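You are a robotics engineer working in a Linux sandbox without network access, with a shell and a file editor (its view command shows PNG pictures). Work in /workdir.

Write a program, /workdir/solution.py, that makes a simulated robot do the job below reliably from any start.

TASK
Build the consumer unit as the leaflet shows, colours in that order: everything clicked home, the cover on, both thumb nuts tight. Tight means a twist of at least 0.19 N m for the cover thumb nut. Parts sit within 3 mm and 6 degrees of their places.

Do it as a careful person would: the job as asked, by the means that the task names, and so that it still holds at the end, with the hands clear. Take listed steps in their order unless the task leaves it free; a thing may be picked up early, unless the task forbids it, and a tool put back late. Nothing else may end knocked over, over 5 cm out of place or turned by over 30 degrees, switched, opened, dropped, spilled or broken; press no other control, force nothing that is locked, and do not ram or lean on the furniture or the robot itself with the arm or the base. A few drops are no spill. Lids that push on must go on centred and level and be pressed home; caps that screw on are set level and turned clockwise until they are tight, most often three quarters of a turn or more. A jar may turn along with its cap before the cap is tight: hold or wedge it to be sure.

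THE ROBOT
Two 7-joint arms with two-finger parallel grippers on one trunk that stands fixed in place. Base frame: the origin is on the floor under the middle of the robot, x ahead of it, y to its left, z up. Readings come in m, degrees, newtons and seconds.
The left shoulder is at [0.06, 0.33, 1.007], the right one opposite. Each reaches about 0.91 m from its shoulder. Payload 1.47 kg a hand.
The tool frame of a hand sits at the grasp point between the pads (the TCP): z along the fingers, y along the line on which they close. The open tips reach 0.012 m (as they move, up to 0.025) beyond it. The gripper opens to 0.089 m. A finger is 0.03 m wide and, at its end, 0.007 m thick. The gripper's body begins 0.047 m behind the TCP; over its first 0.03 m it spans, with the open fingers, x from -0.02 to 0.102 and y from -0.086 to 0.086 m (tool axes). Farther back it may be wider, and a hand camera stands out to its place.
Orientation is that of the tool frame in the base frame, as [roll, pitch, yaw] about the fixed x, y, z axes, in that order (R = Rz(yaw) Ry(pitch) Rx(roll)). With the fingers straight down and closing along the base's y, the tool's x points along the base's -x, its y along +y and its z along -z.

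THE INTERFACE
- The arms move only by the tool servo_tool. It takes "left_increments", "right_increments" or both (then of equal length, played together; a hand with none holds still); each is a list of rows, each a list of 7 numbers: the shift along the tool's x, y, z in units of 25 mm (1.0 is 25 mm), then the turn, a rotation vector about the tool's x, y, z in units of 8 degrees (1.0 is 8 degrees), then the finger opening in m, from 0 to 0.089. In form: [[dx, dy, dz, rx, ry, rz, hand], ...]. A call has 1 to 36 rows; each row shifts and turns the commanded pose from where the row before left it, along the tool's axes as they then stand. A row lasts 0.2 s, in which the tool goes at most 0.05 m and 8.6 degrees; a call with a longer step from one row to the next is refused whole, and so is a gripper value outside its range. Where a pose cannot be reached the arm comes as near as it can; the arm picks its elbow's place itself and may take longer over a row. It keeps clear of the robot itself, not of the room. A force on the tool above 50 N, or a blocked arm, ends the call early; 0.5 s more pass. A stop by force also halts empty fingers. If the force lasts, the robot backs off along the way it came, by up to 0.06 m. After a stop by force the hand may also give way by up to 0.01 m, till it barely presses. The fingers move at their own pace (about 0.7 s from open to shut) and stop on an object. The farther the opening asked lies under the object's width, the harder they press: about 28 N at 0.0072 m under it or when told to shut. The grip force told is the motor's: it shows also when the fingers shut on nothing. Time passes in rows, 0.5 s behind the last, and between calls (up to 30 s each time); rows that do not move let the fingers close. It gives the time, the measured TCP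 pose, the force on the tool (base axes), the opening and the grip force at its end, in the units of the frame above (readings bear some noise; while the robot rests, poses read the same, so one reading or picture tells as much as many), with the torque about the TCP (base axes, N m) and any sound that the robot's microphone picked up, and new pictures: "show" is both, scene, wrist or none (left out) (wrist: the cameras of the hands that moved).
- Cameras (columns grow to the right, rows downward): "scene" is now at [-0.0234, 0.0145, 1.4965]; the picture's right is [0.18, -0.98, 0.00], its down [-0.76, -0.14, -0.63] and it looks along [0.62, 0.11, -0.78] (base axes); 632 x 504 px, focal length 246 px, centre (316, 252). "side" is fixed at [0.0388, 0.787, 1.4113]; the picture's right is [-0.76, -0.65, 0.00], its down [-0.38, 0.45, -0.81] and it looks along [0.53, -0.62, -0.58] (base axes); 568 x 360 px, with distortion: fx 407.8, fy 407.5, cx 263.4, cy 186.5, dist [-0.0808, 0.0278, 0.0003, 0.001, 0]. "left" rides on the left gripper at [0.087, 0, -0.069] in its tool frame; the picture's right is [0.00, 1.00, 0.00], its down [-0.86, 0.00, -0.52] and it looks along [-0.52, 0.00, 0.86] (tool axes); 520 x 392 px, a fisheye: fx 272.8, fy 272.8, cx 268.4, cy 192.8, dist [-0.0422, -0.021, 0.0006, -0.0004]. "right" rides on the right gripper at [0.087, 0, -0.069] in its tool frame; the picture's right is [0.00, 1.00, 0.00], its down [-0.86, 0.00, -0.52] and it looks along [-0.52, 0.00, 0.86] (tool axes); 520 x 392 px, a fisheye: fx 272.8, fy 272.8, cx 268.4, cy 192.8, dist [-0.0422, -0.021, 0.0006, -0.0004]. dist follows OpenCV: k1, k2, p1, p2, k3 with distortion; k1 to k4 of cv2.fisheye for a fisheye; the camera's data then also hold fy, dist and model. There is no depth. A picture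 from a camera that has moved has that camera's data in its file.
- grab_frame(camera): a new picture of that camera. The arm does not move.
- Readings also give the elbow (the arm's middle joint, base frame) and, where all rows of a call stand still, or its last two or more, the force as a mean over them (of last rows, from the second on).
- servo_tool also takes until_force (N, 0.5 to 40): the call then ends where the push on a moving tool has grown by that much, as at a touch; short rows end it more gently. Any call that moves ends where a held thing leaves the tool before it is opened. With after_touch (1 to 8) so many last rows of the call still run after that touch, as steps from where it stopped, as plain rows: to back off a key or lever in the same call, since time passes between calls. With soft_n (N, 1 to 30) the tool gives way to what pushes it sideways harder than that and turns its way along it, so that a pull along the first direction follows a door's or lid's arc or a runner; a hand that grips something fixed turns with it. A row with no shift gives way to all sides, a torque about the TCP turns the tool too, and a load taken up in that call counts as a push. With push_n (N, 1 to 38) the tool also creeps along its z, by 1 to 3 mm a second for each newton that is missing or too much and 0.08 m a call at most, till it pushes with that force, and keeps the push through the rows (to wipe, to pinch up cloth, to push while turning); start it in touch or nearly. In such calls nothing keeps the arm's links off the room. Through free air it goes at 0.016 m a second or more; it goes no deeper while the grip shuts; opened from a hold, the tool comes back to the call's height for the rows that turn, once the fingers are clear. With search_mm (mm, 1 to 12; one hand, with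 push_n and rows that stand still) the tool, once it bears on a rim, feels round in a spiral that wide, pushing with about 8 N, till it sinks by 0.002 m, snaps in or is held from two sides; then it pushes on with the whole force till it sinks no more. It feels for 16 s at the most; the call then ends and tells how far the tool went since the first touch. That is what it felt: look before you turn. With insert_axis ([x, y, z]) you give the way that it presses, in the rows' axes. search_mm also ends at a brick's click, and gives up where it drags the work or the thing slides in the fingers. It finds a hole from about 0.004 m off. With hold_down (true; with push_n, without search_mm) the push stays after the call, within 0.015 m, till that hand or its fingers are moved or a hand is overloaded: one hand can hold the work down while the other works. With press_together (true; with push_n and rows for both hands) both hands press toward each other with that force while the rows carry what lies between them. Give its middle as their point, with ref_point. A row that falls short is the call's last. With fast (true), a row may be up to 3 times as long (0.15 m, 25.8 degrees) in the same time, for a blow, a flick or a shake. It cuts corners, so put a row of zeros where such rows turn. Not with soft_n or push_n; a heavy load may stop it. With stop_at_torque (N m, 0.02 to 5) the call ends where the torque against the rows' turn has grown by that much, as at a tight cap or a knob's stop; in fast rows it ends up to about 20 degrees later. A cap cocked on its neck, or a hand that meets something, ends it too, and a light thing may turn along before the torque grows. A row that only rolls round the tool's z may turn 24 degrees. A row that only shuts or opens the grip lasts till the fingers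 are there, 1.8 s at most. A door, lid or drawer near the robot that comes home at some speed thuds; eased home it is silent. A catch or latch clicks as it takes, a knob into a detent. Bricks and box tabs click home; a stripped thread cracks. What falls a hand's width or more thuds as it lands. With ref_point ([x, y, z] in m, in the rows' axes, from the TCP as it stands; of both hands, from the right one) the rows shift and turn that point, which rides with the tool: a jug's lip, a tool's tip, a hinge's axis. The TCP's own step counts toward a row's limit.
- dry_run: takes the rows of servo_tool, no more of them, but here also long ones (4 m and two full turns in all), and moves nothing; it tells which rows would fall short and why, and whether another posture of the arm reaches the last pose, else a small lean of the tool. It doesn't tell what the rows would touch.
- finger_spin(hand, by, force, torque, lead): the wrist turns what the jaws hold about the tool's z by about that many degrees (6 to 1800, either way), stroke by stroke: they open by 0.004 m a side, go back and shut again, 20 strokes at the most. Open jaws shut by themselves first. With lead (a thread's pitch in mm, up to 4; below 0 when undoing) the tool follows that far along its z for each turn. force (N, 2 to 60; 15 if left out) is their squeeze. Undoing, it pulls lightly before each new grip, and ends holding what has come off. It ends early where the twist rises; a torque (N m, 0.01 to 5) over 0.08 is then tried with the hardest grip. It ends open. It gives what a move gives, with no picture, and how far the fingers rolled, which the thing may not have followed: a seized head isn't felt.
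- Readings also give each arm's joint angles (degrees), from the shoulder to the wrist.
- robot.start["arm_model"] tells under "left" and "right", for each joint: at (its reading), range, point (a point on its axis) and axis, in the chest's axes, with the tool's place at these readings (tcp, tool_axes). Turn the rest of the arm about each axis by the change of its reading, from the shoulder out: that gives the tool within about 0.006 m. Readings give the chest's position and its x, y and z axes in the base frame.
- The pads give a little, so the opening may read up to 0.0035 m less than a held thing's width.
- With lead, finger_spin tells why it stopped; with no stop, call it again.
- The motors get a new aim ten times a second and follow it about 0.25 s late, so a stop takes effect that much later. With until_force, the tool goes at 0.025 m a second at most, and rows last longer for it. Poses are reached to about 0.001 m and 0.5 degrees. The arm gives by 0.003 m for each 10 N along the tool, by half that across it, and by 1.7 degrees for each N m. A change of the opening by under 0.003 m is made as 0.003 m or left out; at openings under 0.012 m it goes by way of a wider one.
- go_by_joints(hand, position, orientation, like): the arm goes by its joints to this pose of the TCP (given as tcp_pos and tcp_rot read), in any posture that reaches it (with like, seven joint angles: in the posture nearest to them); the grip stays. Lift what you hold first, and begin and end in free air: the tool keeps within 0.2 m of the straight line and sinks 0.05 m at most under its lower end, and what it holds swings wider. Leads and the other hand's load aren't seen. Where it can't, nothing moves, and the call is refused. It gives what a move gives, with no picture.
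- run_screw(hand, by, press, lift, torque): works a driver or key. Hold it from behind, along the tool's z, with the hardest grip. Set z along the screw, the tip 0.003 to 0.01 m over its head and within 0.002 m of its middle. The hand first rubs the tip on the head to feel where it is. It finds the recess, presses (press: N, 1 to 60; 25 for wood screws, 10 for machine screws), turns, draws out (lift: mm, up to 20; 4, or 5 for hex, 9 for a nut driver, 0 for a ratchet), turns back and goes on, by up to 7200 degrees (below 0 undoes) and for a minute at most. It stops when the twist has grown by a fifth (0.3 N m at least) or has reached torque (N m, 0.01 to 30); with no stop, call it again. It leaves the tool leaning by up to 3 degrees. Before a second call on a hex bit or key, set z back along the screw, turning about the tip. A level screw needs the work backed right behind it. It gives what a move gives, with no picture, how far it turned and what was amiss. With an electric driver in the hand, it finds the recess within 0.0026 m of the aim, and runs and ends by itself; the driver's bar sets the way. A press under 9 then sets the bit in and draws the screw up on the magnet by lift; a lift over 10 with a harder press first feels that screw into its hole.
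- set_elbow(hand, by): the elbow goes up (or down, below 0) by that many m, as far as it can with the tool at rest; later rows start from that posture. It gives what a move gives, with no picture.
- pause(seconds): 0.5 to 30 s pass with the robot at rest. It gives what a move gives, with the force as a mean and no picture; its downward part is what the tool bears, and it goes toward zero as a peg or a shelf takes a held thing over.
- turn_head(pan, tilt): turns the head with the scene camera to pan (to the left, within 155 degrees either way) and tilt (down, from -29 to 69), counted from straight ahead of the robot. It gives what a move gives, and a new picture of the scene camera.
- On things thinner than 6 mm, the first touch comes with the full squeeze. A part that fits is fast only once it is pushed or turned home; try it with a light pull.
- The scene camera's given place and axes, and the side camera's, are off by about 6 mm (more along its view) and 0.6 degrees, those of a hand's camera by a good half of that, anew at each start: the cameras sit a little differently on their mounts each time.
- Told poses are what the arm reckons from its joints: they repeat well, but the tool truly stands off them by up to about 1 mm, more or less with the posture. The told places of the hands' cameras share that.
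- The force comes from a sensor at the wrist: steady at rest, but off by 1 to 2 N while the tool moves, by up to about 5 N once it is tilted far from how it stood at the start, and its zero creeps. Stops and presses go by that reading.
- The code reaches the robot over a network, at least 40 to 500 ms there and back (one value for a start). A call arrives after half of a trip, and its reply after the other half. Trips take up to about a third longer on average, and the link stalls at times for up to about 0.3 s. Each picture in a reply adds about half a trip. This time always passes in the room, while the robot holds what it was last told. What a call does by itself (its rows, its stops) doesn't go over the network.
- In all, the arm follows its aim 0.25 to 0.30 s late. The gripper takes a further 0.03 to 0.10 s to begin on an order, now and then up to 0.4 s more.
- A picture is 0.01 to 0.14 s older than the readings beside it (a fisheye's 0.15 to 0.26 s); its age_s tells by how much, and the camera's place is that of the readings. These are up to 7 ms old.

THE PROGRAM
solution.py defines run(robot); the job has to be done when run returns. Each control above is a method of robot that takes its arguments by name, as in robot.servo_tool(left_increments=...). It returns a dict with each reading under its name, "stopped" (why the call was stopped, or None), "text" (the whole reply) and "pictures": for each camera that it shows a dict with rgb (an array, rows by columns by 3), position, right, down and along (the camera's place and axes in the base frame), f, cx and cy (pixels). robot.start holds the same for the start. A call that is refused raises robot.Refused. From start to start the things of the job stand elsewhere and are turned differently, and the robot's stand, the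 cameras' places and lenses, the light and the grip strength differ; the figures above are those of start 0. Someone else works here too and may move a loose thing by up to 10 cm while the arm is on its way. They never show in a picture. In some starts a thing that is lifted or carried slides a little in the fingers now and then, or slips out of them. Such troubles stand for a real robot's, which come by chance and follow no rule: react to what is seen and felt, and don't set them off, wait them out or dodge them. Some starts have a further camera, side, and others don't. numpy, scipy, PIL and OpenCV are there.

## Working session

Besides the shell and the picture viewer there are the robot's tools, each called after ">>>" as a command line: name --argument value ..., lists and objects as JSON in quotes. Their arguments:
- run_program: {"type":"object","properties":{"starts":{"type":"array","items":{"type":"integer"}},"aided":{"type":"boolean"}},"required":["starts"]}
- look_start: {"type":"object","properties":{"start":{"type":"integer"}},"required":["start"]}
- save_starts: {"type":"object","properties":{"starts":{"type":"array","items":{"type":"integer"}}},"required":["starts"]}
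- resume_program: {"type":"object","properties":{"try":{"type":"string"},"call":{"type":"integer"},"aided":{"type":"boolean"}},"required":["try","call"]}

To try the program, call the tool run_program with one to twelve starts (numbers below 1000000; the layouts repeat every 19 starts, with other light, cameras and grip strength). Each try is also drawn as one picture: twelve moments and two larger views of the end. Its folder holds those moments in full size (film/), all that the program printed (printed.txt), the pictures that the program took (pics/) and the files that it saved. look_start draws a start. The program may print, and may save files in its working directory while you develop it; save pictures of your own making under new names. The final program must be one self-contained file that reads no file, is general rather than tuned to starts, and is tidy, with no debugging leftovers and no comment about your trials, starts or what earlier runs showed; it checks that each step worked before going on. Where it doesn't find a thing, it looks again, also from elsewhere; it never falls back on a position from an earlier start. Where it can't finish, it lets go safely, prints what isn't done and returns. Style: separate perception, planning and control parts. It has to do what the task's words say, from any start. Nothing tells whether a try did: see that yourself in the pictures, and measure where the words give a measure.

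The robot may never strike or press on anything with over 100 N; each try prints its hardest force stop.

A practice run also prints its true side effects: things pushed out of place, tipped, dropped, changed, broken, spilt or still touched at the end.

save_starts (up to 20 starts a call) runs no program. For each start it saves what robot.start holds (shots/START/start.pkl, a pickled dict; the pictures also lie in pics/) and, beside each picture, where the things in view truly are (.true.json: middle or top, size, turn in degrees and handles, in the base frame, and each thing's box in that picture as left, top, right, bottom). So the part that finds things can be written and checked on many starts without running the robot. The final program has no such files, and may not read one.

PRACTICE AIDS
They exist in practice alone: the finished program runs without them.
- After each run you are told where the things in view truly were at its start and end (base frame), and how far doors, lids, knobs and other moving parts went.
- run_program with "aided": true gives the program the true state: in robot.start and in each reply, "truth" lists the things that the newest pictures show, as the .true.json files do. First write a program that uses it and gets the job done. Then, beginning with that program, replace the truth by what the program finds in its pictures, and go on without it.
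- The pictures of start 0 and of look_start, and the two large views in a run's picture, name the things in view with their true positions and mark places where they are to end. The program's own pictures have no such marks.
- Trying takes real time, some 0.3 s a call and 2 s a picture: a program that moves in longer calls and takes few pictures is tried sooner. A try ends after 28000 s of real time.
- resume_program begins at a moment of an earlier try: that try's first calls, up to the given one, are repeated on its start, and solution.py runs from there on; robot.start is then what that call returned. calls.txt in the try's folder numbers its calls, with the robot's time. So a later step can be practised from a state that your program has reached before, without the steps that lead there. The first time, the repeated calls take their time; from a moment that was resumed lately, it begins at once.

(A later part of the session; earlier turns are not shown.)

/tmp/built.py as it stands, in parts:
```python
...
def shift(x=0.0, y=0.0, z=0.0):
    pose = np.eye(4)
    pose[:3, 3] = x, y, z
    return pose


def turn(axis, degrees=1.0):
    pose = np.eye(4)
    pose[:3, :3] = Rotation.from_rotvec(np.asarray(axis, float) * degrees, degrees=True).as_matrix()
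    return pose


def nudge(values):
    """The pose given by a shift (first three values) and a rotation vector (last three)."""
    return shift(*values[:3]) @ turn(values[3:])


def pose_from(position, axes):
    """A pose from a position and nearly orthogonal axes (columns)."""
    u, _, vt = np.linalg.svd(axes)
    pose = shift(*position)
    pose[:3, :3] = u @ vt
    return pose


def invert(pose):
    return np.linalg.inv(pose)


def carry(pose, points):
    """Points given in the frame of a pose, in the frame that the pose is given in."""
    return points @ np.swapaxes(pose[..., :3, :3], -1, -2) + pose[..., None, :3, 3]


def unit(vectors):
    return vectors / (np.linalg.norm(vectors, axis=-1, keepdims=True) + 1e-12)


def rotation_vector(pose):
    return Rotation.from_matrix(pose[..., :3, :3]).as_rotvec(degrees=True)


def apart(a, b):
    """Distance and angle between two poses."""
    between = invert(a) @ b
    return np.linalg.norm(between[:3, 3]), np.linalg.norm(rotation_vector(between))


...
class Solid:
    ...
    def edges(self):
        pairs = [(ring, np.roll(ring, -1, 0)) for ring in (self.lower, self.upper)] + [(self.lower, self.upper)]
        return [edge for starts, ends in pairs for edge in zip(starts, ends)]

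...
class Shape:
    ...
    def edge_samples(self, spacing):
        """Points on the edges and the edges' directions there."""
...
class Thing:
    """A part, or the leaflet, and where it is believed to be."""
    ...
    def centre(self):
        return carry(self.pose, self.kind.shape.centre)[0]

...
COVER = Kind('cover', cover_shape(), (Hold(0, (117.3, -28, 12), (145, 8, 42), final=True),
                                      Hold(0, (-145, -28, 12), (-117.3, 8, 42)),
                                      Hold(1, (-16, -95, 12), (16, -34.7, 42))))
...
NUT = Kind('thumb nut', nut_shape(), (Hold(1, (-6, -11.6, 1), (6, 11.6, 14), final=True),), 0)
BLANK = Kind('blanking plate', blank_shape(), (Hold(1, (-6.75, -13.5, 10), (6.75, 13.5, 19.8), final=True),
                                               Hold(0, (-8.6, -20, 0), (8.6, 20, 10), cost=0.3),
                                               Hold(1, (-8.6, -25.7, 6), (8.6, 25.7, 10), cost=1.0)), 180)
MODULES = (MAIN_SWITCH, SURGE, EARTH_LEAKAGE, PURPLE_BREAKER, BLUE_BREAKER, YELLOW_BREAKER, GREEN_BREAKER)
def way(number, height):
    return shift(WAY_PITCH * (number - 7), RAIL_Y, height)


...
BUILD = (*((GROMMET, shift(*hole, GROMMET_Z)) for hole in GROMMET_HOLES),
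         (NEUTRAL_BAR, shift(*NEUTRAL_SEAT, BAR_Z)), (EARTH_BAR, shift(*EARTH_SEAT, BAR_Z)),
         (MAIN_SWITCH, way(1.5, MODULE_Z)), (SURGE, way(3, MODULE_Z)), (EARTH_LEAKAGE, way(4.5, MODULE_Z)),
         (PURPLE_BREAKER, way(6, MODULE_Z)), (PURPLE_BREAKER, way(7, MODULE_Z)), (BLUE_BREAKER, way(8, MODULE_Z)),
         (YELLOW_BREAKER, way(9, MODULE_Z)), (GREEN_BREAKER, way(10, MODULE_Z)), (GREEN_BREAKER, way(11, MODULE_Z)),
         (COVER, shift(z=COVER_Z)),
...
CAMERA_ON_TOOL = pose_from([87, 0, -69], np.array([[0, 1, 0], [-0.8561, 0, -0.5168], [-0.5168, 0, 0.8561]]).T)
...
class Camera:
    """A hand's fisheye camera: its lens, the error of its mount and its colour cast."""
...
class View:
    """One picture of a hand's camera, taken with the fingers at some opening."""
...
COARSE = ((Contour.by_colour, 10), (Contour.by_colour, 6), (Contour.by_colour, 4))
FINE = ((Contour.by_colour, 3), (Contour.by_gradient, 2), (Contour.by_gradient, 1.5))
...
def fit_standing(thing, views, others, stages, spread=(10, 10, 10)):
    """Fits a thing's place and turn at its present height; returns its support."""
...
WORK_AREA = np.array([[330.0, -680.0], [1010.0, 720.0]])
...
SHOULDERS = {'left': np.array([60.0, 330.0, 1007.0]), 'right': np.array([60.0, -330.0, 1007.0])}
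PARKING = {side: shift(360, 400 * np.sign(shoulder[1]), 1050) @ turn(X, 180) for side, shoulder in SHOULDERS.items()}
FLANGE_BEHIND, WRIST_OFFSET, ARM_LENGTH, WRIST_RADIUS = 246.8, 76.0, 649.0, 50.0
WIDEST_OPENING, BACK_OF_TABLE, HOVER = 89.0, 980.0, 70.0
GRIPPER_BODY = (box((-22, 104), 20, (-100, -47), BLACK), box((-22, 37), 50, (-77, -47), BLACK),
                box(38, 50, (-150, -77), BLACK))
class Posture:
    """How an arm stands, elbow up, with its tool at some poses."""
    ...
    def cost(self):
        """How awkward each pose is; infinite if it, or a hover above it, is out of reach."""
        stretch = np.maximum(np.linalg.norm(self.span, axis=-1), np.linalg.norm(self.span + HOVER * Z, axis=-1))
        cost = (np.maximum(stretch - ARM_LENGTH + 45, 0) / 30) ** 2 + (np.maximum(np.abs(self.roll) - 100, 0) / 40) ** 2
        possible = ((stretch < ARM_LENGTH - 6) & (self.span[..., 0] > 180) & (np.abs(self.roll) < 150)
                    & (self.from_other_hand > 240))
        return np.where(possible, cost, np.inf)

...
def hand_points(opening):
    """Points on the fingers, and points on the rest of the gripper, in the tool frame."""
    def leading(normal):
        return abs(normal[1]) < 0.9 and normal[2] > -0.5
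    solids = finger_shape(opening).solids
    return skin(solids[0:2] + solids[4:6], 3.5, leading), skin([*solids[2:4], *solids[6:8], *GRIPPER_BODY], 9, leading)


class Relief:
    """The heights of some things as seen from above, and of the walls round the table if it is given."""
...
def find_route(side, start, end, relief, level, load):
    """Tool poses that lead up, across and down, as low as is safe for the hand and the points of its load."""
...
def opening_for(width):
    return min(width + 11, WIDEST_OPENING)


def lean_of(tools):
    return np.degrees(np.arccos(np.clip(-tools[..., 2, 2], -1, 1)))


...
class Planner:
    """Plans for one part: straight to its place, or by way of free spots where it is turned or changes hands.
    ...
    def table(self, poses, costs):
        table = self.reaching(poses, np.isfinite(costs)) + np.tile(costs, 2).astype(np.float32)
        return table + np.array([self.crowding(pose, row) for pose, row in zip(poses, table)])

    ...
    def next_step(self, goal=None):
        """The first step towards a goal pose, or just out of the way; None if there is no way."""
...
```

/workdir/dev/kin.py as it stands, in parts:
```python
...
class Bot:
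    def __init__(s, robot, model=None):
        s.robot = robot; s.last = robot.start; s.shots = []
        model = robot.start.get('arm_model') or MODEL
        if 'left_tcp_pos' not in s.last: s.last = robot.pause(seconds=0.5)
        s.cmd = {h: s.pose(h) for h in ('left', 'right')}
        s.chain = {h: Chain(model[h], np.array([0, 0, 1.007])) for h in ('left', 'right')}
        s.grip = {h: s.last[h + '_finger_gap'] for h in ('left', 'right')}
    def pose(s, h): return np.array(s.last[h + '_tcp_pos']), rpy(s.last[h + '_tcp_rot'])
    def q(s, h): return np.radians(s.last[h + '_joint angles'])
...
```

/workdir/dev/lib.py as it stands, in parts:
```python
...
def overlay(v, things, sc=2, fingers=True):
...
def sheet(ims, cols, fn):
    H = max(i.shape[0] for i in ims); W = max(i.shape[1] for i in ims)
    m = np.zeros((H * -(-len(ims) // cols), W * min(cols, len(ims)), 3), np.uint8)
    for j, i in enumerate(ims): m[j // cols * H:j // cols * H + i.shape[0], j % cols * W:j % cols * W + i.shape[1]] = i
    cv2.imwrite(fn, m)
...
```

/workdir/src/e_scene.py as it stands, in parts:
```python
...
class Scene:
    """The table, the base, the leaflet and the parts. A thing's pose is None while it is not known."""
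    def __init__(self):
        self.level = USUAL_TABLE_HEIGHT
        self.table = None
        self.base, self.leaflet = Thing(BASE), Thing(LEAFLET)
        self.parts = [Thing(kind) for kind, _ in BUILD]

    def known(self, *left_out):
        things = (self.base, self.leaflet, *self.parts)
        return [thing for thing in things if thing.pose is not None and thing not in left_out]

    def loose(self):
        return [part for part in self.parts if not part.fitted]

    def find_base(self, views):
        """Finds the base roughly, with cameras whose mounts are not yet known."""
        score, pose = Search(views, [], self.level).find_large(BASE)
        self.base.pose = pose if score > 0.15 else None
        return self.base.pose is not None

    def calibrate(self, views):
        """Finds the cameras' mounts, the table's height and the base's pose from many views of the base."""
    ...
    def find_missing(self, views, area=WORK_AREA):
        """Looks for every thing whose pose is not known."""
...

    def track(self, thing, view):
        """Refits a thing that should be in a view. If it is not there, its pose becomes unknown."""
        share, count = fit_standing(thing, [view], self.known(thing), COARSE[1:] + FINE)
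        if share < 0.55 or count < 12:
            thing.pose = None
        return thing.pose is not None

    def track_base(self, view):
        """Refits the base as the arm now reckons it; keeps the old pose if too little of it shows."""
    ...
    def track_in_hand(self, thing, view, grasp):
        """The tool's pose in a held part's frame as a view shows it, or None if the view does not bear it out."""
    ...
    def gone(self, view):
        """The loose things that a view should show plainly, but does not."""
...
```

```bash
cd /workdir && cat > src/h_control.py <<'EOF'


# ======================================================================================================
# Control: one hand
# ======================================================================================================

ROWS_PER_CALL, ROW_SHIFT, ROW_TURN, SQUEEZE = 36, 25.0, 8.0, 9.0


class Trouble(Exception):
    """A step did not go as planned."""


def subdivide(poses, stride, twist):
    """The same path in steps no longer than a stride and a twist. A repeated pose stays as a pause."""
    path = [poses[0]]
    for start, end in zip(poses, poses[1:]):
        between, (distance, angle) = invert(start) @ end, apart(start, end)
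        count = max(1, int(np.ceil(max(distance / stride, angle / twist) - 1e-6)))
        motion = np.append(between[:3, 3], rotation_vector(between))
        path += [start @ nudge(motion * (index + 1) / count) for index in range(count)]
    return path


class Hand:
    """An arm with its gripper and camera. Its aim is the commanded pose, its pose the measured one."""

    def __init__(self, robot, side):
        self.robot, self.side, self.camera = robot, side, None
        self.note(robot.pause(seconds=0.5))
        self.aim, self.opening = self.pose, self.gap

    def note(self, reply):
        position, angles, gap, force, torque = (np.array(reply[f'{self.side}_{name}']) for name in
                                                ('tcp_pos', 'tcp_rot', 'finger_gap', 'ft_force', 'torque'))
        self.pose = pose_from(position * 1000, Rotation.from_euler('xyz', angles, degrees=True).as_matrix())
        self.gap, self.force, self.torque = float(gap) * 1000, force, torque
        self.stopped = reply['stopped'] or ('out of reach' if 'out of reach' in reply['text'] else None)
        self.sounds = ' '.join(line for line in reply['text'].splitlines() if line.startswith('heard'))
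        return reply

    def increments(self, path):
        steps = [invert(start) @ end for start, end in zip(path, path[1:])]
        opening = float(np.clip(self.opening, 0, WIDEST_OPENING)) / 1000
        return {f'{self.side}_increments': [[*(step[:3, 3] / ROW_SHIFT).tolist(),
                                             *(rotation_vector(step) / ROW_TURN).tolist(), opening] for step in steps]}

    def can_follow(self, poses):
        picked = np.unique(np.linspace(0, len(poses) - 1, ROWS_PER_CALL).round().astype(int))
        return 'fall short' not in self.robot.dry_run(**self.increments([self.aim, *(poses[i] for i in picked)]))['text']

    def follow(self, poses, stride=40.0, twist=7.5, **options):
        """Goes through some poses; returns whether it came to the end."""
        path, sounds = subdivide([self.aim, *poses], stride, twist), ''
        for first in range(0, len(path) - 1, ROWS_PER_CALL):
            piece = path[first:first + ROWS_PER_CALL + 1]
            self.note(self.robot.servo_tool(**self.increments(piece), **options))
            sounds = self.sounds = sounds + self.sounds
            if self.stopped:
                self.aim = self.pose
                return False
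            self.aim = piece[-1]
        return True

    def move(self, poses, stride=40.0):
        """Goes through free air, and makes sure that it arrives."""
        for _ in range(3):
            if not self.follow(poses, stride):
                raise Trouble(self.stopped)
            distance, angle = apart(self.pose, self.aim)
            if distance < 1.6 and angle < 0.9:
                return
            poses, self.aim = [self.aim], self.pose
        raise Trouble('the hand does not get to its aim')

    def feel(self, target, force, stride=5.0):
        """Goes straight towards a pose till it meets a force; returns whether it did."""
        start = self.aim
        if self.follow([target], stride, until_force=force):
            return False
        if 'as much as was asked' not in self.stopped:
            raise Trouble(self.stopped)
        line = (target - start)[:3, 3]
        self.aim = shift(*line * (line @ (self.pose - start)[:3, 3]) / (line @ line)) @ start
        return True

    def set_fingers(self, opening):
        self.opening = opening
        self.follow([self.aim])

    def snap(self):
        """A picture of the hand's camera, with the fingers' gap."""
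        reply = self.note(self.robot.servo_tool(**self.increments([self.aim] * 2), show='wrist'))
        return reply['pictures'][self.side], self.gap

    def look(self):
        return View(self.camera, *self.snap())

    def unwind(self):
        """Goes by its joints to its parking pose, in a plain elbow-up posture."""
        pose, sign = PARKING[self.side], np.sign(SHOULDERS[self.side][1])
        bearing = np.degrees(np.arctan2(*(pose[:3, 3] - SHOULDERS[self.side])[1::-1]))
        self.note(self.robot.go_by_joints(
            hand=self.side, position=(pose[:3, 3] / 1000).tolist(),
            orientation=Rotation.from_matrix(pose[:3, :3]).as_euler('xyz', degrees=True).tolist(),
            like=[float(-sign * bearing), -30, 0, 115, 0, 85, float(sign * Posture(self.side, pose).roll)]))
        self.aim = self.pose if self.stopped else pose


# ======================================================================================================
# Control: taking parts, setting them down and fitting them
# ======================================================================================================

SEARCH_OFFSETS = [np.array([np.cos(angle), np.sin(angle), 0]) * radius
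                  for radius, count in ((0, 1), (1.5, 6), (3, 10)) for angle in np.arange(count) * 2 * np.pi / count]
TIGHT_TORQUE, THREAD_PITCH = 0.27, 0.8


def raised(pose, height):
    return shift(z=height) @ pose


def pick_up(hand, tool, width):
    """Lowers the open fingers round a part and squeezes it."""
    if hand.feel(tool, 5) and hand.pose[2, 3] > tool[2, 3] + 1.5:
        raise Trouble('the fingers met something on their way down')
    hand.set_fingers(width - SQUEEZE)
    if abs(hand.gap - width) > 2:
        raise Trouble('the fingers did not close on the part')


def set_down(hand, tool):
    """Lowers a held part till it touches the table."""
    hand.feel(raised(tool, 6), 5)
    hand.feel(raised(tool, -10), 3, stride=1.5)
    if hand.pose[2, 3] > tool[2, 3] + 9:
        raise Trouble('something lies where the part was to be set down')


def click_home(hand, seat, entry, sidestep):
    """Pushes a held part straight down till it clicks; seat is the tool's pose when the part is home."""
    if hand.feel(shift(*sidestep) @ raised(seat, entry), 6):
        raise Trouble('the part met something above its seat')
    for offset in SEARCH_OFFSETS:
        hand.follow([shift(*offset) @ raised(seat, entry)] * 2, stride=5)
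        for force in (22, 37):
            hand.feel(shift(*offset) @ raised(seat, -16), force, stride=1.0)
            if 'snap' in hand.sounds or 'click' in hand.sounds:
                return
            if offset.any() and hand.pose[2, 3] > seat[2, 3] + entry - 7.5:
                break
        hand.follow([shift(*offset) @ raised(seat, entry)], stride=5)
    raise Trouble('the part does not click home')


def lower_over(hand, seat, entry):
    """Lowers a held part over what it has to slip over, feeling round if it comes to rest too high."""
    hand.feel(raised(seat, entry), 5)
    for offset in SEARCH_OFFSETS:
        hand.follow([shift(*0.6 * offset) @ raised(seat, entry)] * 2, stride=5)
        hand.feel(shift(*0.6 * offset) @ raised(seat, -4), 8, stride=1.5)
        if hand.pose[2, 3] < seat[2, 3] + 3:
            return
        hand.follow([shift(*0.6 * offset) @ raised(seat, entry)], stride=5)
    raise Trouble('the part does not go down to its place')
EOF
cat > src/i_job.py <<'EOF'


# ======================================================================================================
# The job
# ======================================================================================================

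SURVEY = {'left': ((510, 470), (740, 420), (740, 140), (510, 270), (510, 70)),
          'right': ((510, -430), (740, -380), (740, -140), (510, -250), (510, -70))}
FLIGHT_HEIGHT = 100.0


def viewpoint(side, target, distance, yaw=0.0, tilt=0.0):
    """The tool pose from which the camera looks at a point, drawn towards the shoulder as far as need be."""
    tool = turn(Z, yaw) @ turn(Y, tilt) @ turn(X, 180)
    tool = shift(*target - carry(tool @ CAMERA_ON_TOOL, distance * Z)[0]) @ tool
    inward = unit((SHOULDERS[side] - target) * [1, 1, 0])
    while np.linalg.norm(Posture(side, tool).span) > ARM_LENGTH - 15:
        tool = shift(*10 * inward) @ tool
    return tool


class Assembly:
    """Builds the unit, one step of the leaflet after the other."""

    def __init__(self, robot):
        self.robot, self.scene = robot, Scene()
        self.hands = {side: Hand(robot, side) for side in SHOULDERS}
        self.busy = None

    # ------------------------------------------------------------------------------ moving about

    def route(self, hand, start, end, held=None, grasp=None):
        scene = self.scene
        load = np.vstack(hand_points(round(hand.opening if held is None else opening_for(grasp.width))))
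        if held is not None:
            load = np.vstack([load, carry(invert(grasp.tool), held.kind.shape.edge_samples(8)[0])])
        floor = scene.level + (FLIGHT_HEIGHT - 16) * (held is None and apart(start, end)[0] > 100)
        return find_route(hand.side, start, end, Relief(scene.known(held), scene.table), floor, load)

    def use(self, side):
        """The hand of one side, with the other one out of its way."""
        if self.busy is not None and self.busy.side != side:
            self.park()
        self.busy = self.hands[side]
        return self.busy

    def park(self):
        if self.busy is not None:
            self.fly(self.busy, PARKING[self.busy.side])
            self.busy.unwind()
            self.busy = None

    def fly(self, hand, tool):
        hand.move(self.route(hand, hand.aim, tool))

    # ------------------------------------------------------------------------------ looking

    def photograph(self, side, tools):
        hand, shots = self.use(side), []
        hand.opening = 0
        for tool in tools:
            self.fly(hand, tool)
            shots.append(hand.snap())
        hand.camera = hand.camera or Camera([picture for picture, _ in shots])
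        return [View(hand.camera, *shot) for shot in shots]

    def overview(self, side, spots):
        return self.photograph(side, [viewpoint(side, np.array([*spot, self.scene.level]), 330, tilt=-31) for spot in spots])

    def survey(self):
        """Looks at the whole table, and at the base from all round."""
        scene, views = self.scene, []
        for hand in self.hands.values():
            hand.unwind()
        for side in SURVEY:
            views += self.overview(side, SURVEY[side])
        if not scene.find_base(views):
            raise Trouble('the base is not to be seen')
        for side in reversed(SURVEY):
            middle = scene.base.pose[:3, 3]
            bearing = np.degrees(np.arctan2(*(middle - SHOULDERS[side])[1::-1]))
            views += self.photograph(side, [viewpoint(side, middle, 270, bearing + roll) for roll in (-125, -50, 50, 125)])
        if not scene.calibrate(views):
            raise Trouble('the base does not look as it should')
        scene.find_missing(views)

    def find_again(self):
        """Looks for the things whose places are not known, first where they were last."""
        scene = self.scene
        for thing, last in list(scene.lost.items()):
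            nearest = sorted(((side, spot) for side in SURVEY for spot in SURVEY[side]),
                             key=lambda item: np.linalg.norm(item[1] - last))
            views = []
            for batch, area in ((nearest[:3], np.array([last - 170, last + 170])), (nearest[3:], WORK_AREA)):
                if thing.pose is None:
                    for side in SURVEY:
                        spots = [spot for owner, spot in batch if owner == side]
                        views += self.overview(side, spots) if spots else []
                    scene.find_missing(views, area)
            del scene.lost[thing]

    # ------------------------------------------------------------------------------ one step

    def take(self, step):
        """Looks at a part from close by and takes it. Returns False if things no longer lie as planned."""
        scene, part, grasp, hand = self.scene, step.part, step.grasp, self.use(step.side)
        before = part.pose
        lookout = step.source @ grasp.tool @ shift(z=-HOVER)
        route = self.route(hand, hand.aim, lookout)
        if not hand.can_follow(route[:-1]):
            raise Trouble('out of reach')
        hand.follow(route[:2])
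        hand.opening = opening_for(grasp.width)
        hand.move(route[2:-1] if route[-2][2, 3] < lookout[2, 3] + 40 else route[2:])
        view = hand.look()
        scene.check(view, part)
        if scene.lost or max(apart(before, part.pose)) > 4:
            return False
        tool = part.pose @ invert(before) @ step.source @ grasp.tool
        way_in = self.route(hand, hand.aim, tool)
        if not hand.can_follow(way_in + self.route(hand, tool, step.target @ grasp.tool, part, grasp)):
            raise Trouble('out of reach')
        hand.move(way_in[:-1])
        pick_up(hand, tool, grasp.width)
        return True

    def carry_over(self, step):
        """Carries the held part to above its target and looks at how it lies in the fingers."""
        scene, hand = self.scene, self.busy
        route = self.route(hand, hand.aim, step.target @ step.grasp.tool, step.part, step.grasp)
        hand.move(route[:-1], stride=25)
        view = hand.look()
        seen = scene.track_in_hand(step.part, view, step.grasp)
        return view, step.grasp.tool if seen is None else seen

    def let_go(self, step, pose):
        hand = self.busy
        hand.set_fingers(opening_for(step.grasp.width))
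        step.part.pose = pose
        hand.follow([raised(hand.aim, 30)], stride=15)

    def put_aside(self, step):
        _, tool = self.carry_over(step)
        set_down(self.busy, step.target @ step.grasp.tool)
        self.let_go(step, step.target)

    def install(self, step):
        scene, hand, kind = self.scene, self.busy, step.part.kind
        place = invert(scene.base.pose) @ step.target
        view, tool = self.carry_over(step)
        scene.track_base(view)
        goal = scene.base.pose @ place
        seat = goal @ tool
        sidestep = scene.base.pose[:3, 0] * (2.5 if kind in (*MODULES, BLANK) else 0)
        hand.move([shift(*sidestep) @ raised(seat, hand.aim[2, 3] - seat[2, 3])] * 2)
        if kind is COVER:
            lower_over(hand, seat, 21)
        elif kind is NUT:
            screw_down(hand, seat, goal, step.grasp.width)
        else:
            click_home(hand, seat, 15 if kind in MODULES else 12, sidestep)
        step.part.fitted = True
        self.let_go(step, goal)

    def plan(self, kind, place, banned):
        scene = self.scene
        parts = [part for part in scene.loose() if part.kind is kind and part.pose is not None]
        steps = [Planner(scene, part, banned).next_step(scene.base.pose @ place) for part in parts]
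        return min(filter(None, steps), key=lambda step: step.cost, default=None)

    def fit(self, kind, place):
        banned = []
        for _ in range(12):
            self.find_again()
            step = self.plan(kind, place, banned)
            if step is None:
                raise Trouble(f'no way to move the {kind.name}')
            if self.take(step):
                if step.final:
                    return self.install(step)
                self.put_aside(step)
        raise Trouble(f'too many tries at the {kind.name}')

    def build(self):
        if self.scene.table is None:
            self.survey()
        for kind, place in BUILD[len(BUILD) - len(self.scene.loose()):]:
            self.fit(kind, place)
        self.park()


def run(robot):
    Assembly(robot).build()
EOF
python - <<'EOF'
s = open('/workdir/src/e_scene.py').read()
s = s.replace('''        self.parts = [Thing(kind) for kind, _ in BUILD]
''', '''        self.parts = [Thing(kind) for kind, _ in BUILD]
        self.lost = {}      # the things that have to be looked for, each with where it was last
''')
s = s.replace('''    def track(self, thing, view):
        """Refits a thing that should be in a view. If it is not there, its pose becomes unknown."""
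        share, count = fit_standing(thing, [view], self.known(thing), COARSE[1:] + FINE)
        if share < 0.55 or count < 12:
            thing.pose = None
        return thing.pose is not None
''', '''    def lose(self, thing):
        self.lost[thing], thing.pose = thing.centre[:2], None

    def check(self, view, thing):
        """Refits a thing that should be in a view, and notes whatever is no longer where it was."""
        share, count = fit_standing(thing, [view], self.known(thing), COARSE[1:] + FINE)
        if share < 0.55 or count < 12:
            self.lose(thing)
        for other in self.gone(view):
            self.lose(other)
''')
open('/workdir/src/e_scene.py','w').write(s)
EOF
cat > dev/debug.py <<'EOF'


# ---- development wrapper
import pickle, base64, time, traceback
np.set_printoptions(precision=1, suppress=True, linewidth=200)
LOG = open('log.txt', 'w')
def log(*a): print(*a, file=LOG, flush=True)
KINDS = {k.name: k for k in list(globals().values()) if isinstance(k, Kind)}
class Spy:
    def __init__(s, robot, n0): s.r, s.n, s.clock, s.start, s.Refused, s.last = robot, n0, 0, robot.start, robot.Refused, None
    def __getattr__(s, name):
        f = getattr(s.r, name)
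        def g(**kw):
            s.n += 1
            r = f(**kw)
            if 'clock' in r: s.clock = r['clock']; s.last = r
            extra = [l[:150] for l in r['text'].split('\n') if l and not l.startswith(('clock', 'left_', 'right_', 'chest', 'head pan', 'left joints', 'right joints', 'every row', 'truth')) and 'as much as was asked' not in l]
            if extra: log('      #%d %s' % (s.n, name), extra)
            return r
        return g
def dump_state(A):
    sc = A.scene; things = (sc.base, sc.leaflet, *sc.parts)
    return dict(n=A.robot.n, level=sc.level, table=sc.table, things=[(t.pose, t.fitted) for t in things], lost={things.index(t): v for t, v in sc.lost.items()},
                busy=A.busy and A.busy.side, hands={h: (x.aim, x.opening, x.camera.__dict__) for h, x in A.hands.items()})
def load_state(A, S):
    sc = A.scene; things = (sc.base, sc.leaflet, *sc.parts); sc.level, sc.table = S['level'], S['table']
    for t, (p, f) in zip(things, S['things']): t.pose, t.fitted = p, f
    sc.lost = {things[i]: v for i, v in S['lost'].items()}; A.busy = A.hands.get(S['busy'])
    for h, (aim, op, cam) in S['hands'].items():
        x = A.hands[h]; x.aim, x.opening = aim, op; x.camera = Camera.__new__(Camera); x.camera.__dict__.update(cam)
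def wrap(cls, name, before=None, after=None):
    f = getattr(cls, name) if not isinstance(cls, dict) else cls[name]
    def g(*a, **k):
        c = before(*a, **k) if before else None
        try: r = f(*a, **k)
        except Trouble as e:
            if not getattr(e, 'told', 0): log('   TROUBLE in', name, e); e.told = 1
            raise
        if after: after(c, r, *a, **k)
        return r
    if isinstance(cls, dict): cls[name] = g
    else: setattr(cls, name, g)
def delta(a, b):
    d = invert(a) @ b; return np.r_[d[:3, 3], rotation_vector(d)]
STATES, SHOTS, G = {}, [], {}
def b_plan(A, kind, place, *a):
    STATES[A.robot.n] = dump_state(A); return time.process_time()
def a_plan(t, st, A, kind, *r):
    if st is None: return log('#%d NO PLAN' % A.robot.n, kind.name)
    g = st.grasp; a, b = st.source @ g.tool, st.target @ g.tool
    log(f'#{A.robot.n} t{A.robot.clock:.0f} {st.part.kind.name} r{st.part.rest} {st.source[:2, 3].round()} {st.side} w{g.width:.0f} lean {lean_of(a):.0f}/{lean_of(b):.0f} roll {Posture(st.side, a).roll:.0f}/{Posture(st.side, b).roll:.0f}',
        'FINAL' if st.final else f'-> {st.target[:2, 3].round()}', f'c{st.cost:.1f} cpu{time.process_time() - t:.1f}')
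wrap(Assembly, 'plan', b_plan, a_plan)
def a_snap(c, r, h):
    d = dict(r[0]); d.update(hand=h.side, gap=r[1] / 1000, tag=h.robot.n, state=dump_state(G['A']) if all(x.camera for x in G['A'].hands.values()) else None, truth=h.robot.last.get('truth'))
    d['rgb'] = cv2.imencode('.png', d['rgb'])[1]; SHOTS.append(d)
wrap(Hand, 'snap', None, a_snap)
wrap(Scene, 'check', lambda s, v, t: t.pose, lambda p, r, s, v, t: log('   check #%d' % G['A'].robot.n, 'lost' if t.pose is None else delta(p, t.pose), [x.kind.name for x in s.lost] or ''))
wrap(Scene, 'track_in_hand', None, lambda c, r, s, t, v, g: log('   inhand #%d' % G['A'].robot.n, None if r is None else delta(g.tool, r)))
wrap(Scene, 'track_base', lambda s, v: s.base.pose, lambda p, r, s, v: log('   base', delta(p, s.base.pose)[[0, 1, 5]], s.base.pose[:2, 3]))
def a_feel(c, r, h, target, force, stride=5):
    if 'seat' in G: log('     feel', force, r, G['A'].scene.base.pose[:3, :3].T @ (h.pose - G['seat'])[:3, 3], h.sounds, 'gap %.1f' % h.gap)
    elif r: log('     feel', force, 'stopped %.1f above' % (h.pose - target)[2, 3])
wrap(Hand, 'feel', None, a_feel)
for fn in ('click_home', 'lower_over', 'screw_down'):
    if fn in globals(): wrap(globals(), fn, lambda h, seat, *a: G.update(seat=seat), lambda *a: G.pop('seat'))
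wrap(globals(), 'pick_up', lambda *a: G.pop('seat', 0), lambda c, r, h, tool, w: log('   picked gap %.1f' % h.gap, 'J', np.round(h.robot.last[h.side + '_joint angles']).astype(int)))
wrap(Assembly, 'take'); wrap(Assembly, 'install'); wrap(Assembly, 'put_aside')
def a_survey(c, r, A):
    sc = A.scene; log('survey: level', sc.level, 'base', sc.base.pose[:2, 3], 'missing', [t.kind.name for t in (sc.leaflet, *sc.parts) if t.pose is None], 'cpu %.0f' % time.process_time())
wrap(Assembly, 'survey', None, a_survey)
_init = Assembly.__init__
def init(A, robot):
    _init(A, robot); G['A'] = A
    if STATE: load_state(A, pickle.loads(base64.b64decode(STATE)))
Assembly.__init__ = init
_run = run
def run(robot):
    spy = Spy(robot, N0)
    try: _run(spy)
    except Exception: log(traceback.format_exc()); print('EXC', traceback.format_exc()[-300:])
    log('end #%d t%.0f cpu %.0f' % (spy.n, spy.clock, time.process_time()), 'loose', [p.kind.name for p in G['A'].scene.loose()])
    pickle.dump(STATES, open('states.pkl', 'wb')); pickle.dump(SHOTS, open('shots.pkl', 'wb'))
EOF
cat > dev/mk.py <<'EOF'
"""mk.py [run-folder call] [+extra.py]: builds solution.py with the development wrapper; 'final' builds it bare."""
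import sys, glob, pickle, base64
src = ''.join(open(f).read() for f in sorted(glob.glob('/workdir/src/*.py')))
args = [a for a in sys.argv[1:] if not a.startswith('+')]
if args != ['final']:
    state, n0 = None, 0
    if args:
        n0 = int(args[1]); S = pickle.load(open(f'/workdir/{args[0]}/states.pkl', 'rb'))[n0]; state = base64.b64encode(pickle.dumps(S)).decode()
    src += open('/workdir/dev/debug.py').read() + f'STATE, N0 = {state!r}, {n0}\n'
    src += ''.join(open(a[1:]).read() for a in sys.argv[1:] if a.startswith('+'))
compile(src, 'solution.py', 'exec'); open('/workdir/solution.py', 'w').write(src)
EOF
python dev/mk.py; export OMP_NUM_THREADS=1; python -c "
exec(open('dev/lib.py').read())
from scipy.spatial.transform import Rotation as R
for side in SURVEY:
    for spot in SURVEY[side]:
        t=viewpoint(side,np.array([*spot,740.]),330,tilt=-31); print(side,spot,t[:3,3],(t@CAMERA_ON_TOOL)[:3,2],Posture(side,t).roll.round())
    m=np.array([695,185,740.]); b=np.degrees(np.arctan2(*(m-SHOULDERS[side])[1::-1]))
    for roll in (-125,-50,50,125):
        t=viewpoint(side,m,270,b+roll); print(t[:3,3],Posture(side,t).roll.round())
"; head -5 runs/014_start0/calls.txt | cut -c1-200
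```

```text
left (510, 470) [471.64 470.   966.05] [-0. -0. -1.] -30.0
left (740, 420) [701.64 420.   966.05] [-0. -0. -1.] -12.0
left (740, 140) [701.64 140.   966.05] [-0. -0. -1.] 23.0
left (510, 270) [471.64 270.   966.05] [-0. -0. -1.] 14.0
left (510, 70) [471.64  70.   966.05] [-0. -0. -1.] 47.0
[656.04 149.75 902.15] -121.0
[718.96 138.25 902.15] -47.0
[736.88 216.72 902.15] 47.0
[675.2  233.66 902.15] 121.0
right (510, -430) [ 471.64 -430.    966.05] [-0. -0. -1.] 22.0
right (740, -380) [ 701.64 -380.    966.05] [-0. -0. -1.] 6.0
right (740, -140) [ 701.64 -140.    966.05] [-0. -0. -1.] -23.0
right (510, -250) [ 471.64 -250.    966.05] [-0. -0. -1.] -18.0
right (510, -70) [471.64 -70.   966.05] [-0. -0. -1.] -47.0
[621.04  69.6  902.15] -121.0
[622.31  74.23 902.15] -47.0
[571.61 136.75 902.15] 47.0
[566.82 136.45 902.15] 121.0
1 0.1 s dry_run
2 0.1 s dry_run
3 0.2 s dry_run
4 0.2 s dry_run
5 0.3 s dry_run
```

>>> run_program --starts '[0]'

```text
start 0: the program ran to its end; ended at 334 s after 140 calls; force stops 0; side effects: none; picture: runs/015_start0/film.png
truly, at the start (base frame, m): consumer unit cover middle [0.676, 0.468, 0.761], turned -16.0 degrees; main switch module middle [0.856, -0.231, 0.758], turned 140.0 degrees; surge module middle [0.746, -0.321, 0.749], turned -78.0 degrees; earth leakage module middle [0.598, -0.272, 0.758], turned -102.0 degrees; purple breaker middle [0.654, -0.14, 0.778], turned -91.0 degrees; purple breaker middle [0.598, -0.038, 0.778], turned -103.0 degrees; blue breaker middle [0.769, -0.136, 0.778], turned -99.0 degrees; yellow breaker middle [0.705, -0.194, 0.778], turned -99.0 degrees; green breaker middle [0.585, -0.102, 0.778], turned -95.0 degrees; green breaker middle [0.535, -0.146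, 0.778], turned -89.0 degrees; neutral bar middle [0.558, 0.076, 0.747], turned -169.0 degrees; earth bar middle [0.524, 0.243, 0.747], turned -156.0 degrees; cable grommet middle [0.51, -0.212, 0.751], turned -174.0 degrees; cable grommet middle [0.502, 0.157, 0.751], turned 69.0 degrees; blanking plate middle [0.649, -0.352, 0.75], turned 117.0 degrees; cover thumb nut middle [0.458, 0.388, 0.747], turned 21.0 degrees
truly, at the end (base frame, m): consumer unit cover middle [0.676, 0.468, 0.761], turned -16.0 degrees; main switch module middle [0.856, -0.231, 0.758], turned 140.0 degrees; surge module middle [0.746, -0.321, 0.749], turned -78.0 degrees; earth leakage module middle [0.598, -0.272, 0.758], turned -102.0 degrees; purple breaker middle [0.654, -0.14, 0.778], turned -91.0 degrees; purple breaker middle [0.598, -0.038, 0.778], turned -103.0 degrees; blue breaker middle [0.769, -0.136, 0.778], turned -99.0 degrees; yellow breaker middle [0.705, -0.194, 0.778], turned -99.0 degrees; green breaker middle [0.585, -0.102, 0.778], turned -95.0 degrees; green breaker middle [0.535, -0.146, 0.778], turned -89.0 degrees; neutral bar middle [0.565, 0.13, 0.752], turned 86.0 degrees; earth bar middle [0.524, 0.243, 0.747], turned -156.0 degrees; cable grommet middle [0.62, 0.095, 0.752], turned 156.0 degrees; cable grommet middle [0.62, 0.165, 0.752], turned 69.0 degrees; blanking plate middle [0.649, -0.352, 0.75], turned 117.0 degrees; cover thumb nut middle [0.458, 0.388, 0.747], turned 21.0 degrees
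EXC l, grasp.width)
    ~~~~~~~^^^^^^^^^^^^^^^^^^^^^^^^^
  File "solution.py", line 1692, in g
    try: r = f(*a, **k)
             ~^^^^^^^^^
  File "solution.py", line 1428, in pick_up
    raise Trouble('the fingers did not close on the part')
<run_path>.Trouble: the fingers did not close on the part
```

```bash
cd /workdir && ls runs/015_start0; cat runs/015_start0/log.txt | cut -c1-200 | head -90
```

```text
calls.txt
film
film.png
log.txt
pics
printed.txt
shots.pkl
solution.py
states.pkl
survey: level 740.0 base [695.1 134.8] missing [] cpu 26
#45 t109 cable grommet r0 [502. 156.] left w27 lean 0/0 roll 21/16 FINAL c4.8 cpu1.1
   check #49 [ 0.3  0.5  0.   0.   0.  -0. ] 
   picked gap 26.9 J [ 52  23 -31 126  20  36   7]
   inhand #55 [-0.8 -0.  -0.7 -0.   0.7 -0. ]
   base [-0.   0.3  0. ] [695.4 134.8]
     feel 6 False [ 1.1 -0.2 12.6]  gap 26.9
      #59 servo_tool ['heard: snap']
     feel 22 True [-0.7  0.5  0.2] heard: snap gap 26.9
#61 t161 cable grommet r0 [ 510. -212.] right w27 lean 10/10 roll 17/-40 FINAL c5.6 cpu0.4
   check #67 [-0.  -0.5  0.   0.   0.   0. ] 
   picked gap 26.9 J [ 20  15  -5 137  12  18 -25]
   inhand #74 [-0.5 -0.2 -0.8  0.   0.6  0. ]
   base [ 0.7 -0.6 -0. ] [694.8 134.1]
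     feel 6 False [-0.1  0.2 12.1]  gap 26.9
     feel 22 True [-0.5  0.7  1.1]  gap 26.9
     feel 37 False [-0.6  1.1  0.8]  gap 26.9
     feel 22 True [-0.4  1.   0.9]  gap 26.9
     feel 37 False [-0.5  1.2  0.6]  gap 26.9
     feel 22 True [-0.7  0.8  4. ]  gap 26.9
     feel 37 False [-0.7  1.   0.7]  gap 26.9
     feel 22 True [-0.3  2.4  2.1]  gap 26.9
     feel 37 False [-0.4  1.8 -0.8]  gap 26.9
     feel 22 True [-0.   1.6  0. ]  gap 26.9
     feel 37 False [-0.3  1.5 -0.9]  gap 26.9
      #98 servo_tool ['heard: snap']
     feel 22 True [ 0.1  0.9 -1.8] heard: snap gap 26.9
#100 t264 neutral bar r1 [560.  65.] right w23 lean 0/0 roll -29/47 -> [526.  90.] c19.8 cpu1.2
   check #105 [ 0.1  0.  -0.1  0.   0.2  0. ] 
   picked gap 24.1 J [40 47 -1 81  1 52 28]
   inhand #111 [-2.4  1.   2.5  0.4 -2.2  0. ]
     feel 3 stopped 10.4 above
#115 t286 neutral bar r1 [526.  90.] right w80 lean 60/30 roll 106/-57 -> [515.  90.] c15.3 cpu0.9
   check #119 [-0.4  0.   0.9  0.  -2.3 -0. ] 
   picked gap 80.1 J [  59   40   -4  110 -100   47  -35]
   inhand #125 [ 1.  -0.1 -3.7  0.5 -2.9 -0.4]
     feel 3 stopped 14.1 above
#129 t314 neutral bar r0 [515.  90.] left w14 lean 0/0 roll -62/100 FINAL c4.9 cpu0.3
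   check #136 [ 2.6 -2.3  0.   0.   0.   0.2] 
   TROUBLE in pick_up the fingers did not close on the part
Traceback (most recent call last):
  File "solution.py", line 1737, in run
    try: _run(spy)
         ~~~~^^^^^
  File "solution.py", line 1657, in run
    Assembly(robot).build()
    ~~~~~~~~~~~~~~~~~~~~~^^
  File "solution.py", line 1652, in build
    self.fit(kind, place)
    ~~~~~~~~^^^^^^^^^^^^^
  File "solution.py", line 1642, in fit
    if self.take(step):
       ~~~~~~~~~^^^^^^
  File "solution.py", line 1692, in g
    try: r = f(*a, **k)
             ~^^^^^^^^^
  File "solution.py", line 1588, in take
    pick_up(hand, tool, grasp.width)
    ~~~~~~~^^^^^^^^^^^^^^^^^^^^^^^^^
  File "solution.py", line 1692, in g
    try: r = f(*a, **k)
             ~^^^^^^^^^
  File "solution.py", line 1428, in pick_up
    raise Trouble('the fingers did not close on the part')
<run_path>.Trouble: the fingers did not close on the part

end #140 t334 cpu 31 loose ['neutral bar', 'earth bar', 'main switch', 'surge module', 'earth leakage module', 'purple breaker', 'purple breaker', 'blue breaker', 'yellow breaker', 'green breaker', 'g
```

View /workdir/runs/015_start0/film.png

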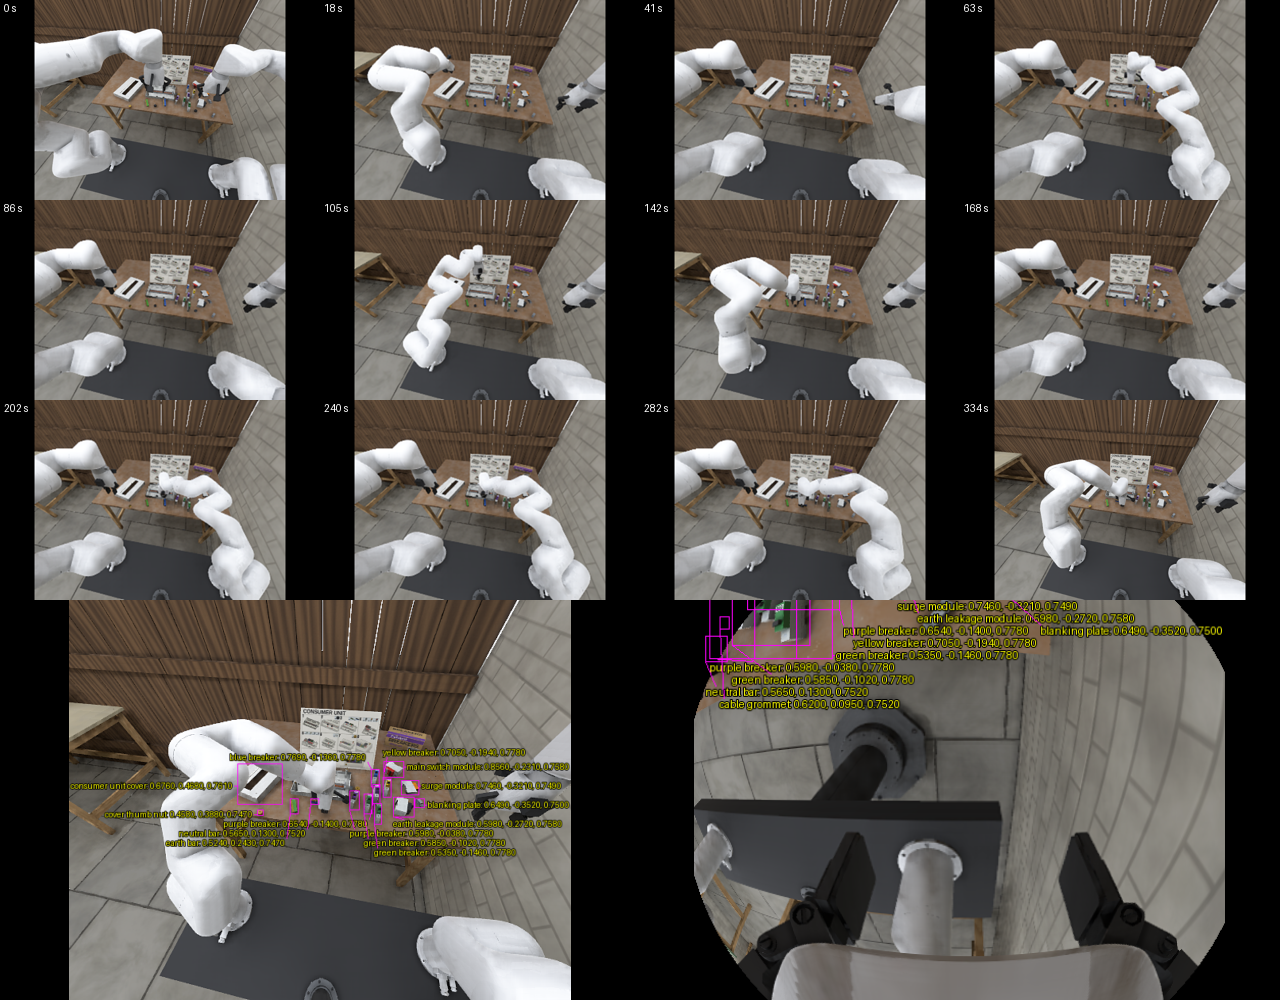

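```bash
cd /workdir && cat >> dev/lib.py <<'EOF'
def shots(run):
    S = pickle.load(open(glob.glob(f'/workdir/runs/{run}*')[0] + '/shots.pkl', 'rb'))
    for d in S: d['rgb'] = cv2.imdecode(d['rgb'], 1)
    return {d['tag']: d for d in S}
def restore(S):
    sc = Scene(); things = (sc.base, sc.leaflet, *sc.parts); sc.level, sc.table = S['level'], S['table']
    for t, (p, f) in zip(things, S['things']): t.pose, t.fitted = p, f
    cams = {}
    for h, (aim, op, cam) in S['hands'].items(): cams[h] = Camera.__new__(Camera); cams[h].__dict__.update(cam)
    return sc, cams
def view_of(d):
    sc, cams = restore(d['state']); v = View(cams[d['hand']], d, d['gap'] * 1000); v.raw = d['rgb']; v.hand = d['hand']; return sc, v
EOF
cat > dev/show.py <<'EOF'
exec(open('dev/lib.py').read())
S = shots(sys.argv[1]); ims = []; scale = float(os.environ.get('SC', 1))
for n in map(int, sys.argv[2:]):
    d = S[n]
    if d['state'] and not os.environ.get('RAW'):
        sc, v = view_of(d); im = overlay(v, sc.known(), scale, False)
    else: im = cv2.resize(d['rgb'][:, :, ::-1], None, fx=scale, fy=scale, interpolation=cv2.INTER_CUBIC).copy()
    cv2.putText(im, str(n), (5, 20), 0, 0.6, (0, 255, 255), 2); ims.append(im)
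sheet(ims, int(os.environ.get('COLS', 3)), 'v/a.png')
EOF
export OMP_NUM_THREADS=1; RAW=1 python dev/show.py 015 67 74 111 119 125 136
```

```text
(no output)
```

View /workdir/v/a.png

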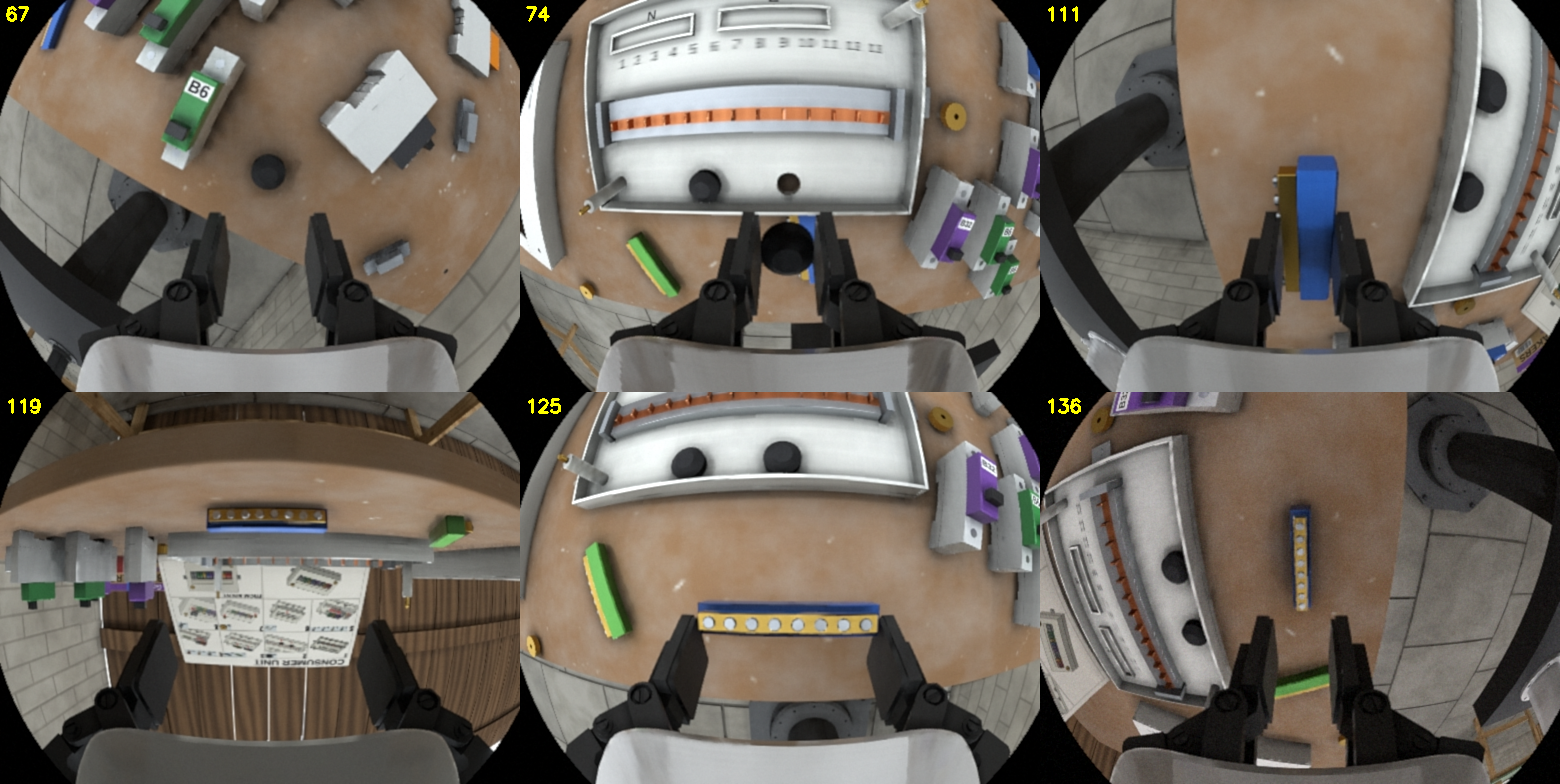

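```bash
cd /workdir && export OMP_NUM_THREADS=1; cat > /tmp/a.py <<'EOF'
exec(open('dev/lib.py').read())
import json
ims=[]
for s in (0,6,12,18,1,2,3,4,5,7,8,9,10,11):
    d=pickle.load(open(f'shots/{s}/start.pkl','rb'))
    if 'side' not in d['pictures']: continue
    p=d['pictures']['side']; R=np.array([p['right'],p['down'],p['along']]); pos=np.array(p['position'])*1000
    K=np.array([[p['f'],0,p['cx']],[0,p.get('fy',p['f']),p['cy']],[0,0,1]])
    for h in ('left','right'):
        T=pose_from(np.array(d[h+'_tcp_pos'])*1000,Rotation.from_euler('xyz',d[h+'_tcp_rot'],degrees=True).as_matrix())
        pr=lambda P: cv2.projectPoints((carry(T,np.array(P,float))-pos)@R.T,np.zeros(3),np.zeros(3),K,np.array(p.get('dist',[0]*5),float))[0][:,0]
        c=pr([[40,0,-60]])[0]; dist=np.linalg.norm(T[:3,3]-pos); side=abs(unit(T[:3,3]-pos)@T[:3,1])
        print(s,h,round(dist),round(side,2))
        if side<0.6 or dist>900: continue
        sc=6; im=cv2.resize(p['rgb'][:,:,::-1],None,fx=sc,fy=sc,interpolation=cv2.INTER_CUBIC).copy()
        for a,b in GRIPPER_BODY[0].edges():
            u=(pr([a,b])+.5)*sc; cv2.line(im,tuple(u[0].astype(int)),tuple(u[1].astype(int)),(0,0,255),1)
        x,y=(c*sc).astype(int); im=im[max(0,y-260):y+260,max(0,x-280):x+280]
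        if im.size: ims.append(im)
sheet(ims[:6],3,'v/a.png')
EOF
python /tmp/a.py | tr '\n' ';'
```

```text
0 left 814 0.83;0 right 1118 0.88;6 left 1002 0.57;6 right 1209 0.74;12 left 793 0.78;12 right 1096 0.9;18 left 885 0.55;18 right 1254 0.76;1 left 1237 0.79;1 right 1526 0.87;2 left 841 0.64;2 right 1117 0.79;3 left 977 0.71;3 right 801 0.47;4 left 842 0.87;4 right 1116 0.94;5 left 1190 0.74;5 right 1509 0.83;7 left 734 0.77;7 right 1012 0.87;8 left 908 0.64;8 right 1144 0.79;9 left 1553 0.83;9 right 1836 0.88;10 left 1152 0.86;10 right 1558 0.91;11 left 1072 0.38;11 right 1269 0.62;
```

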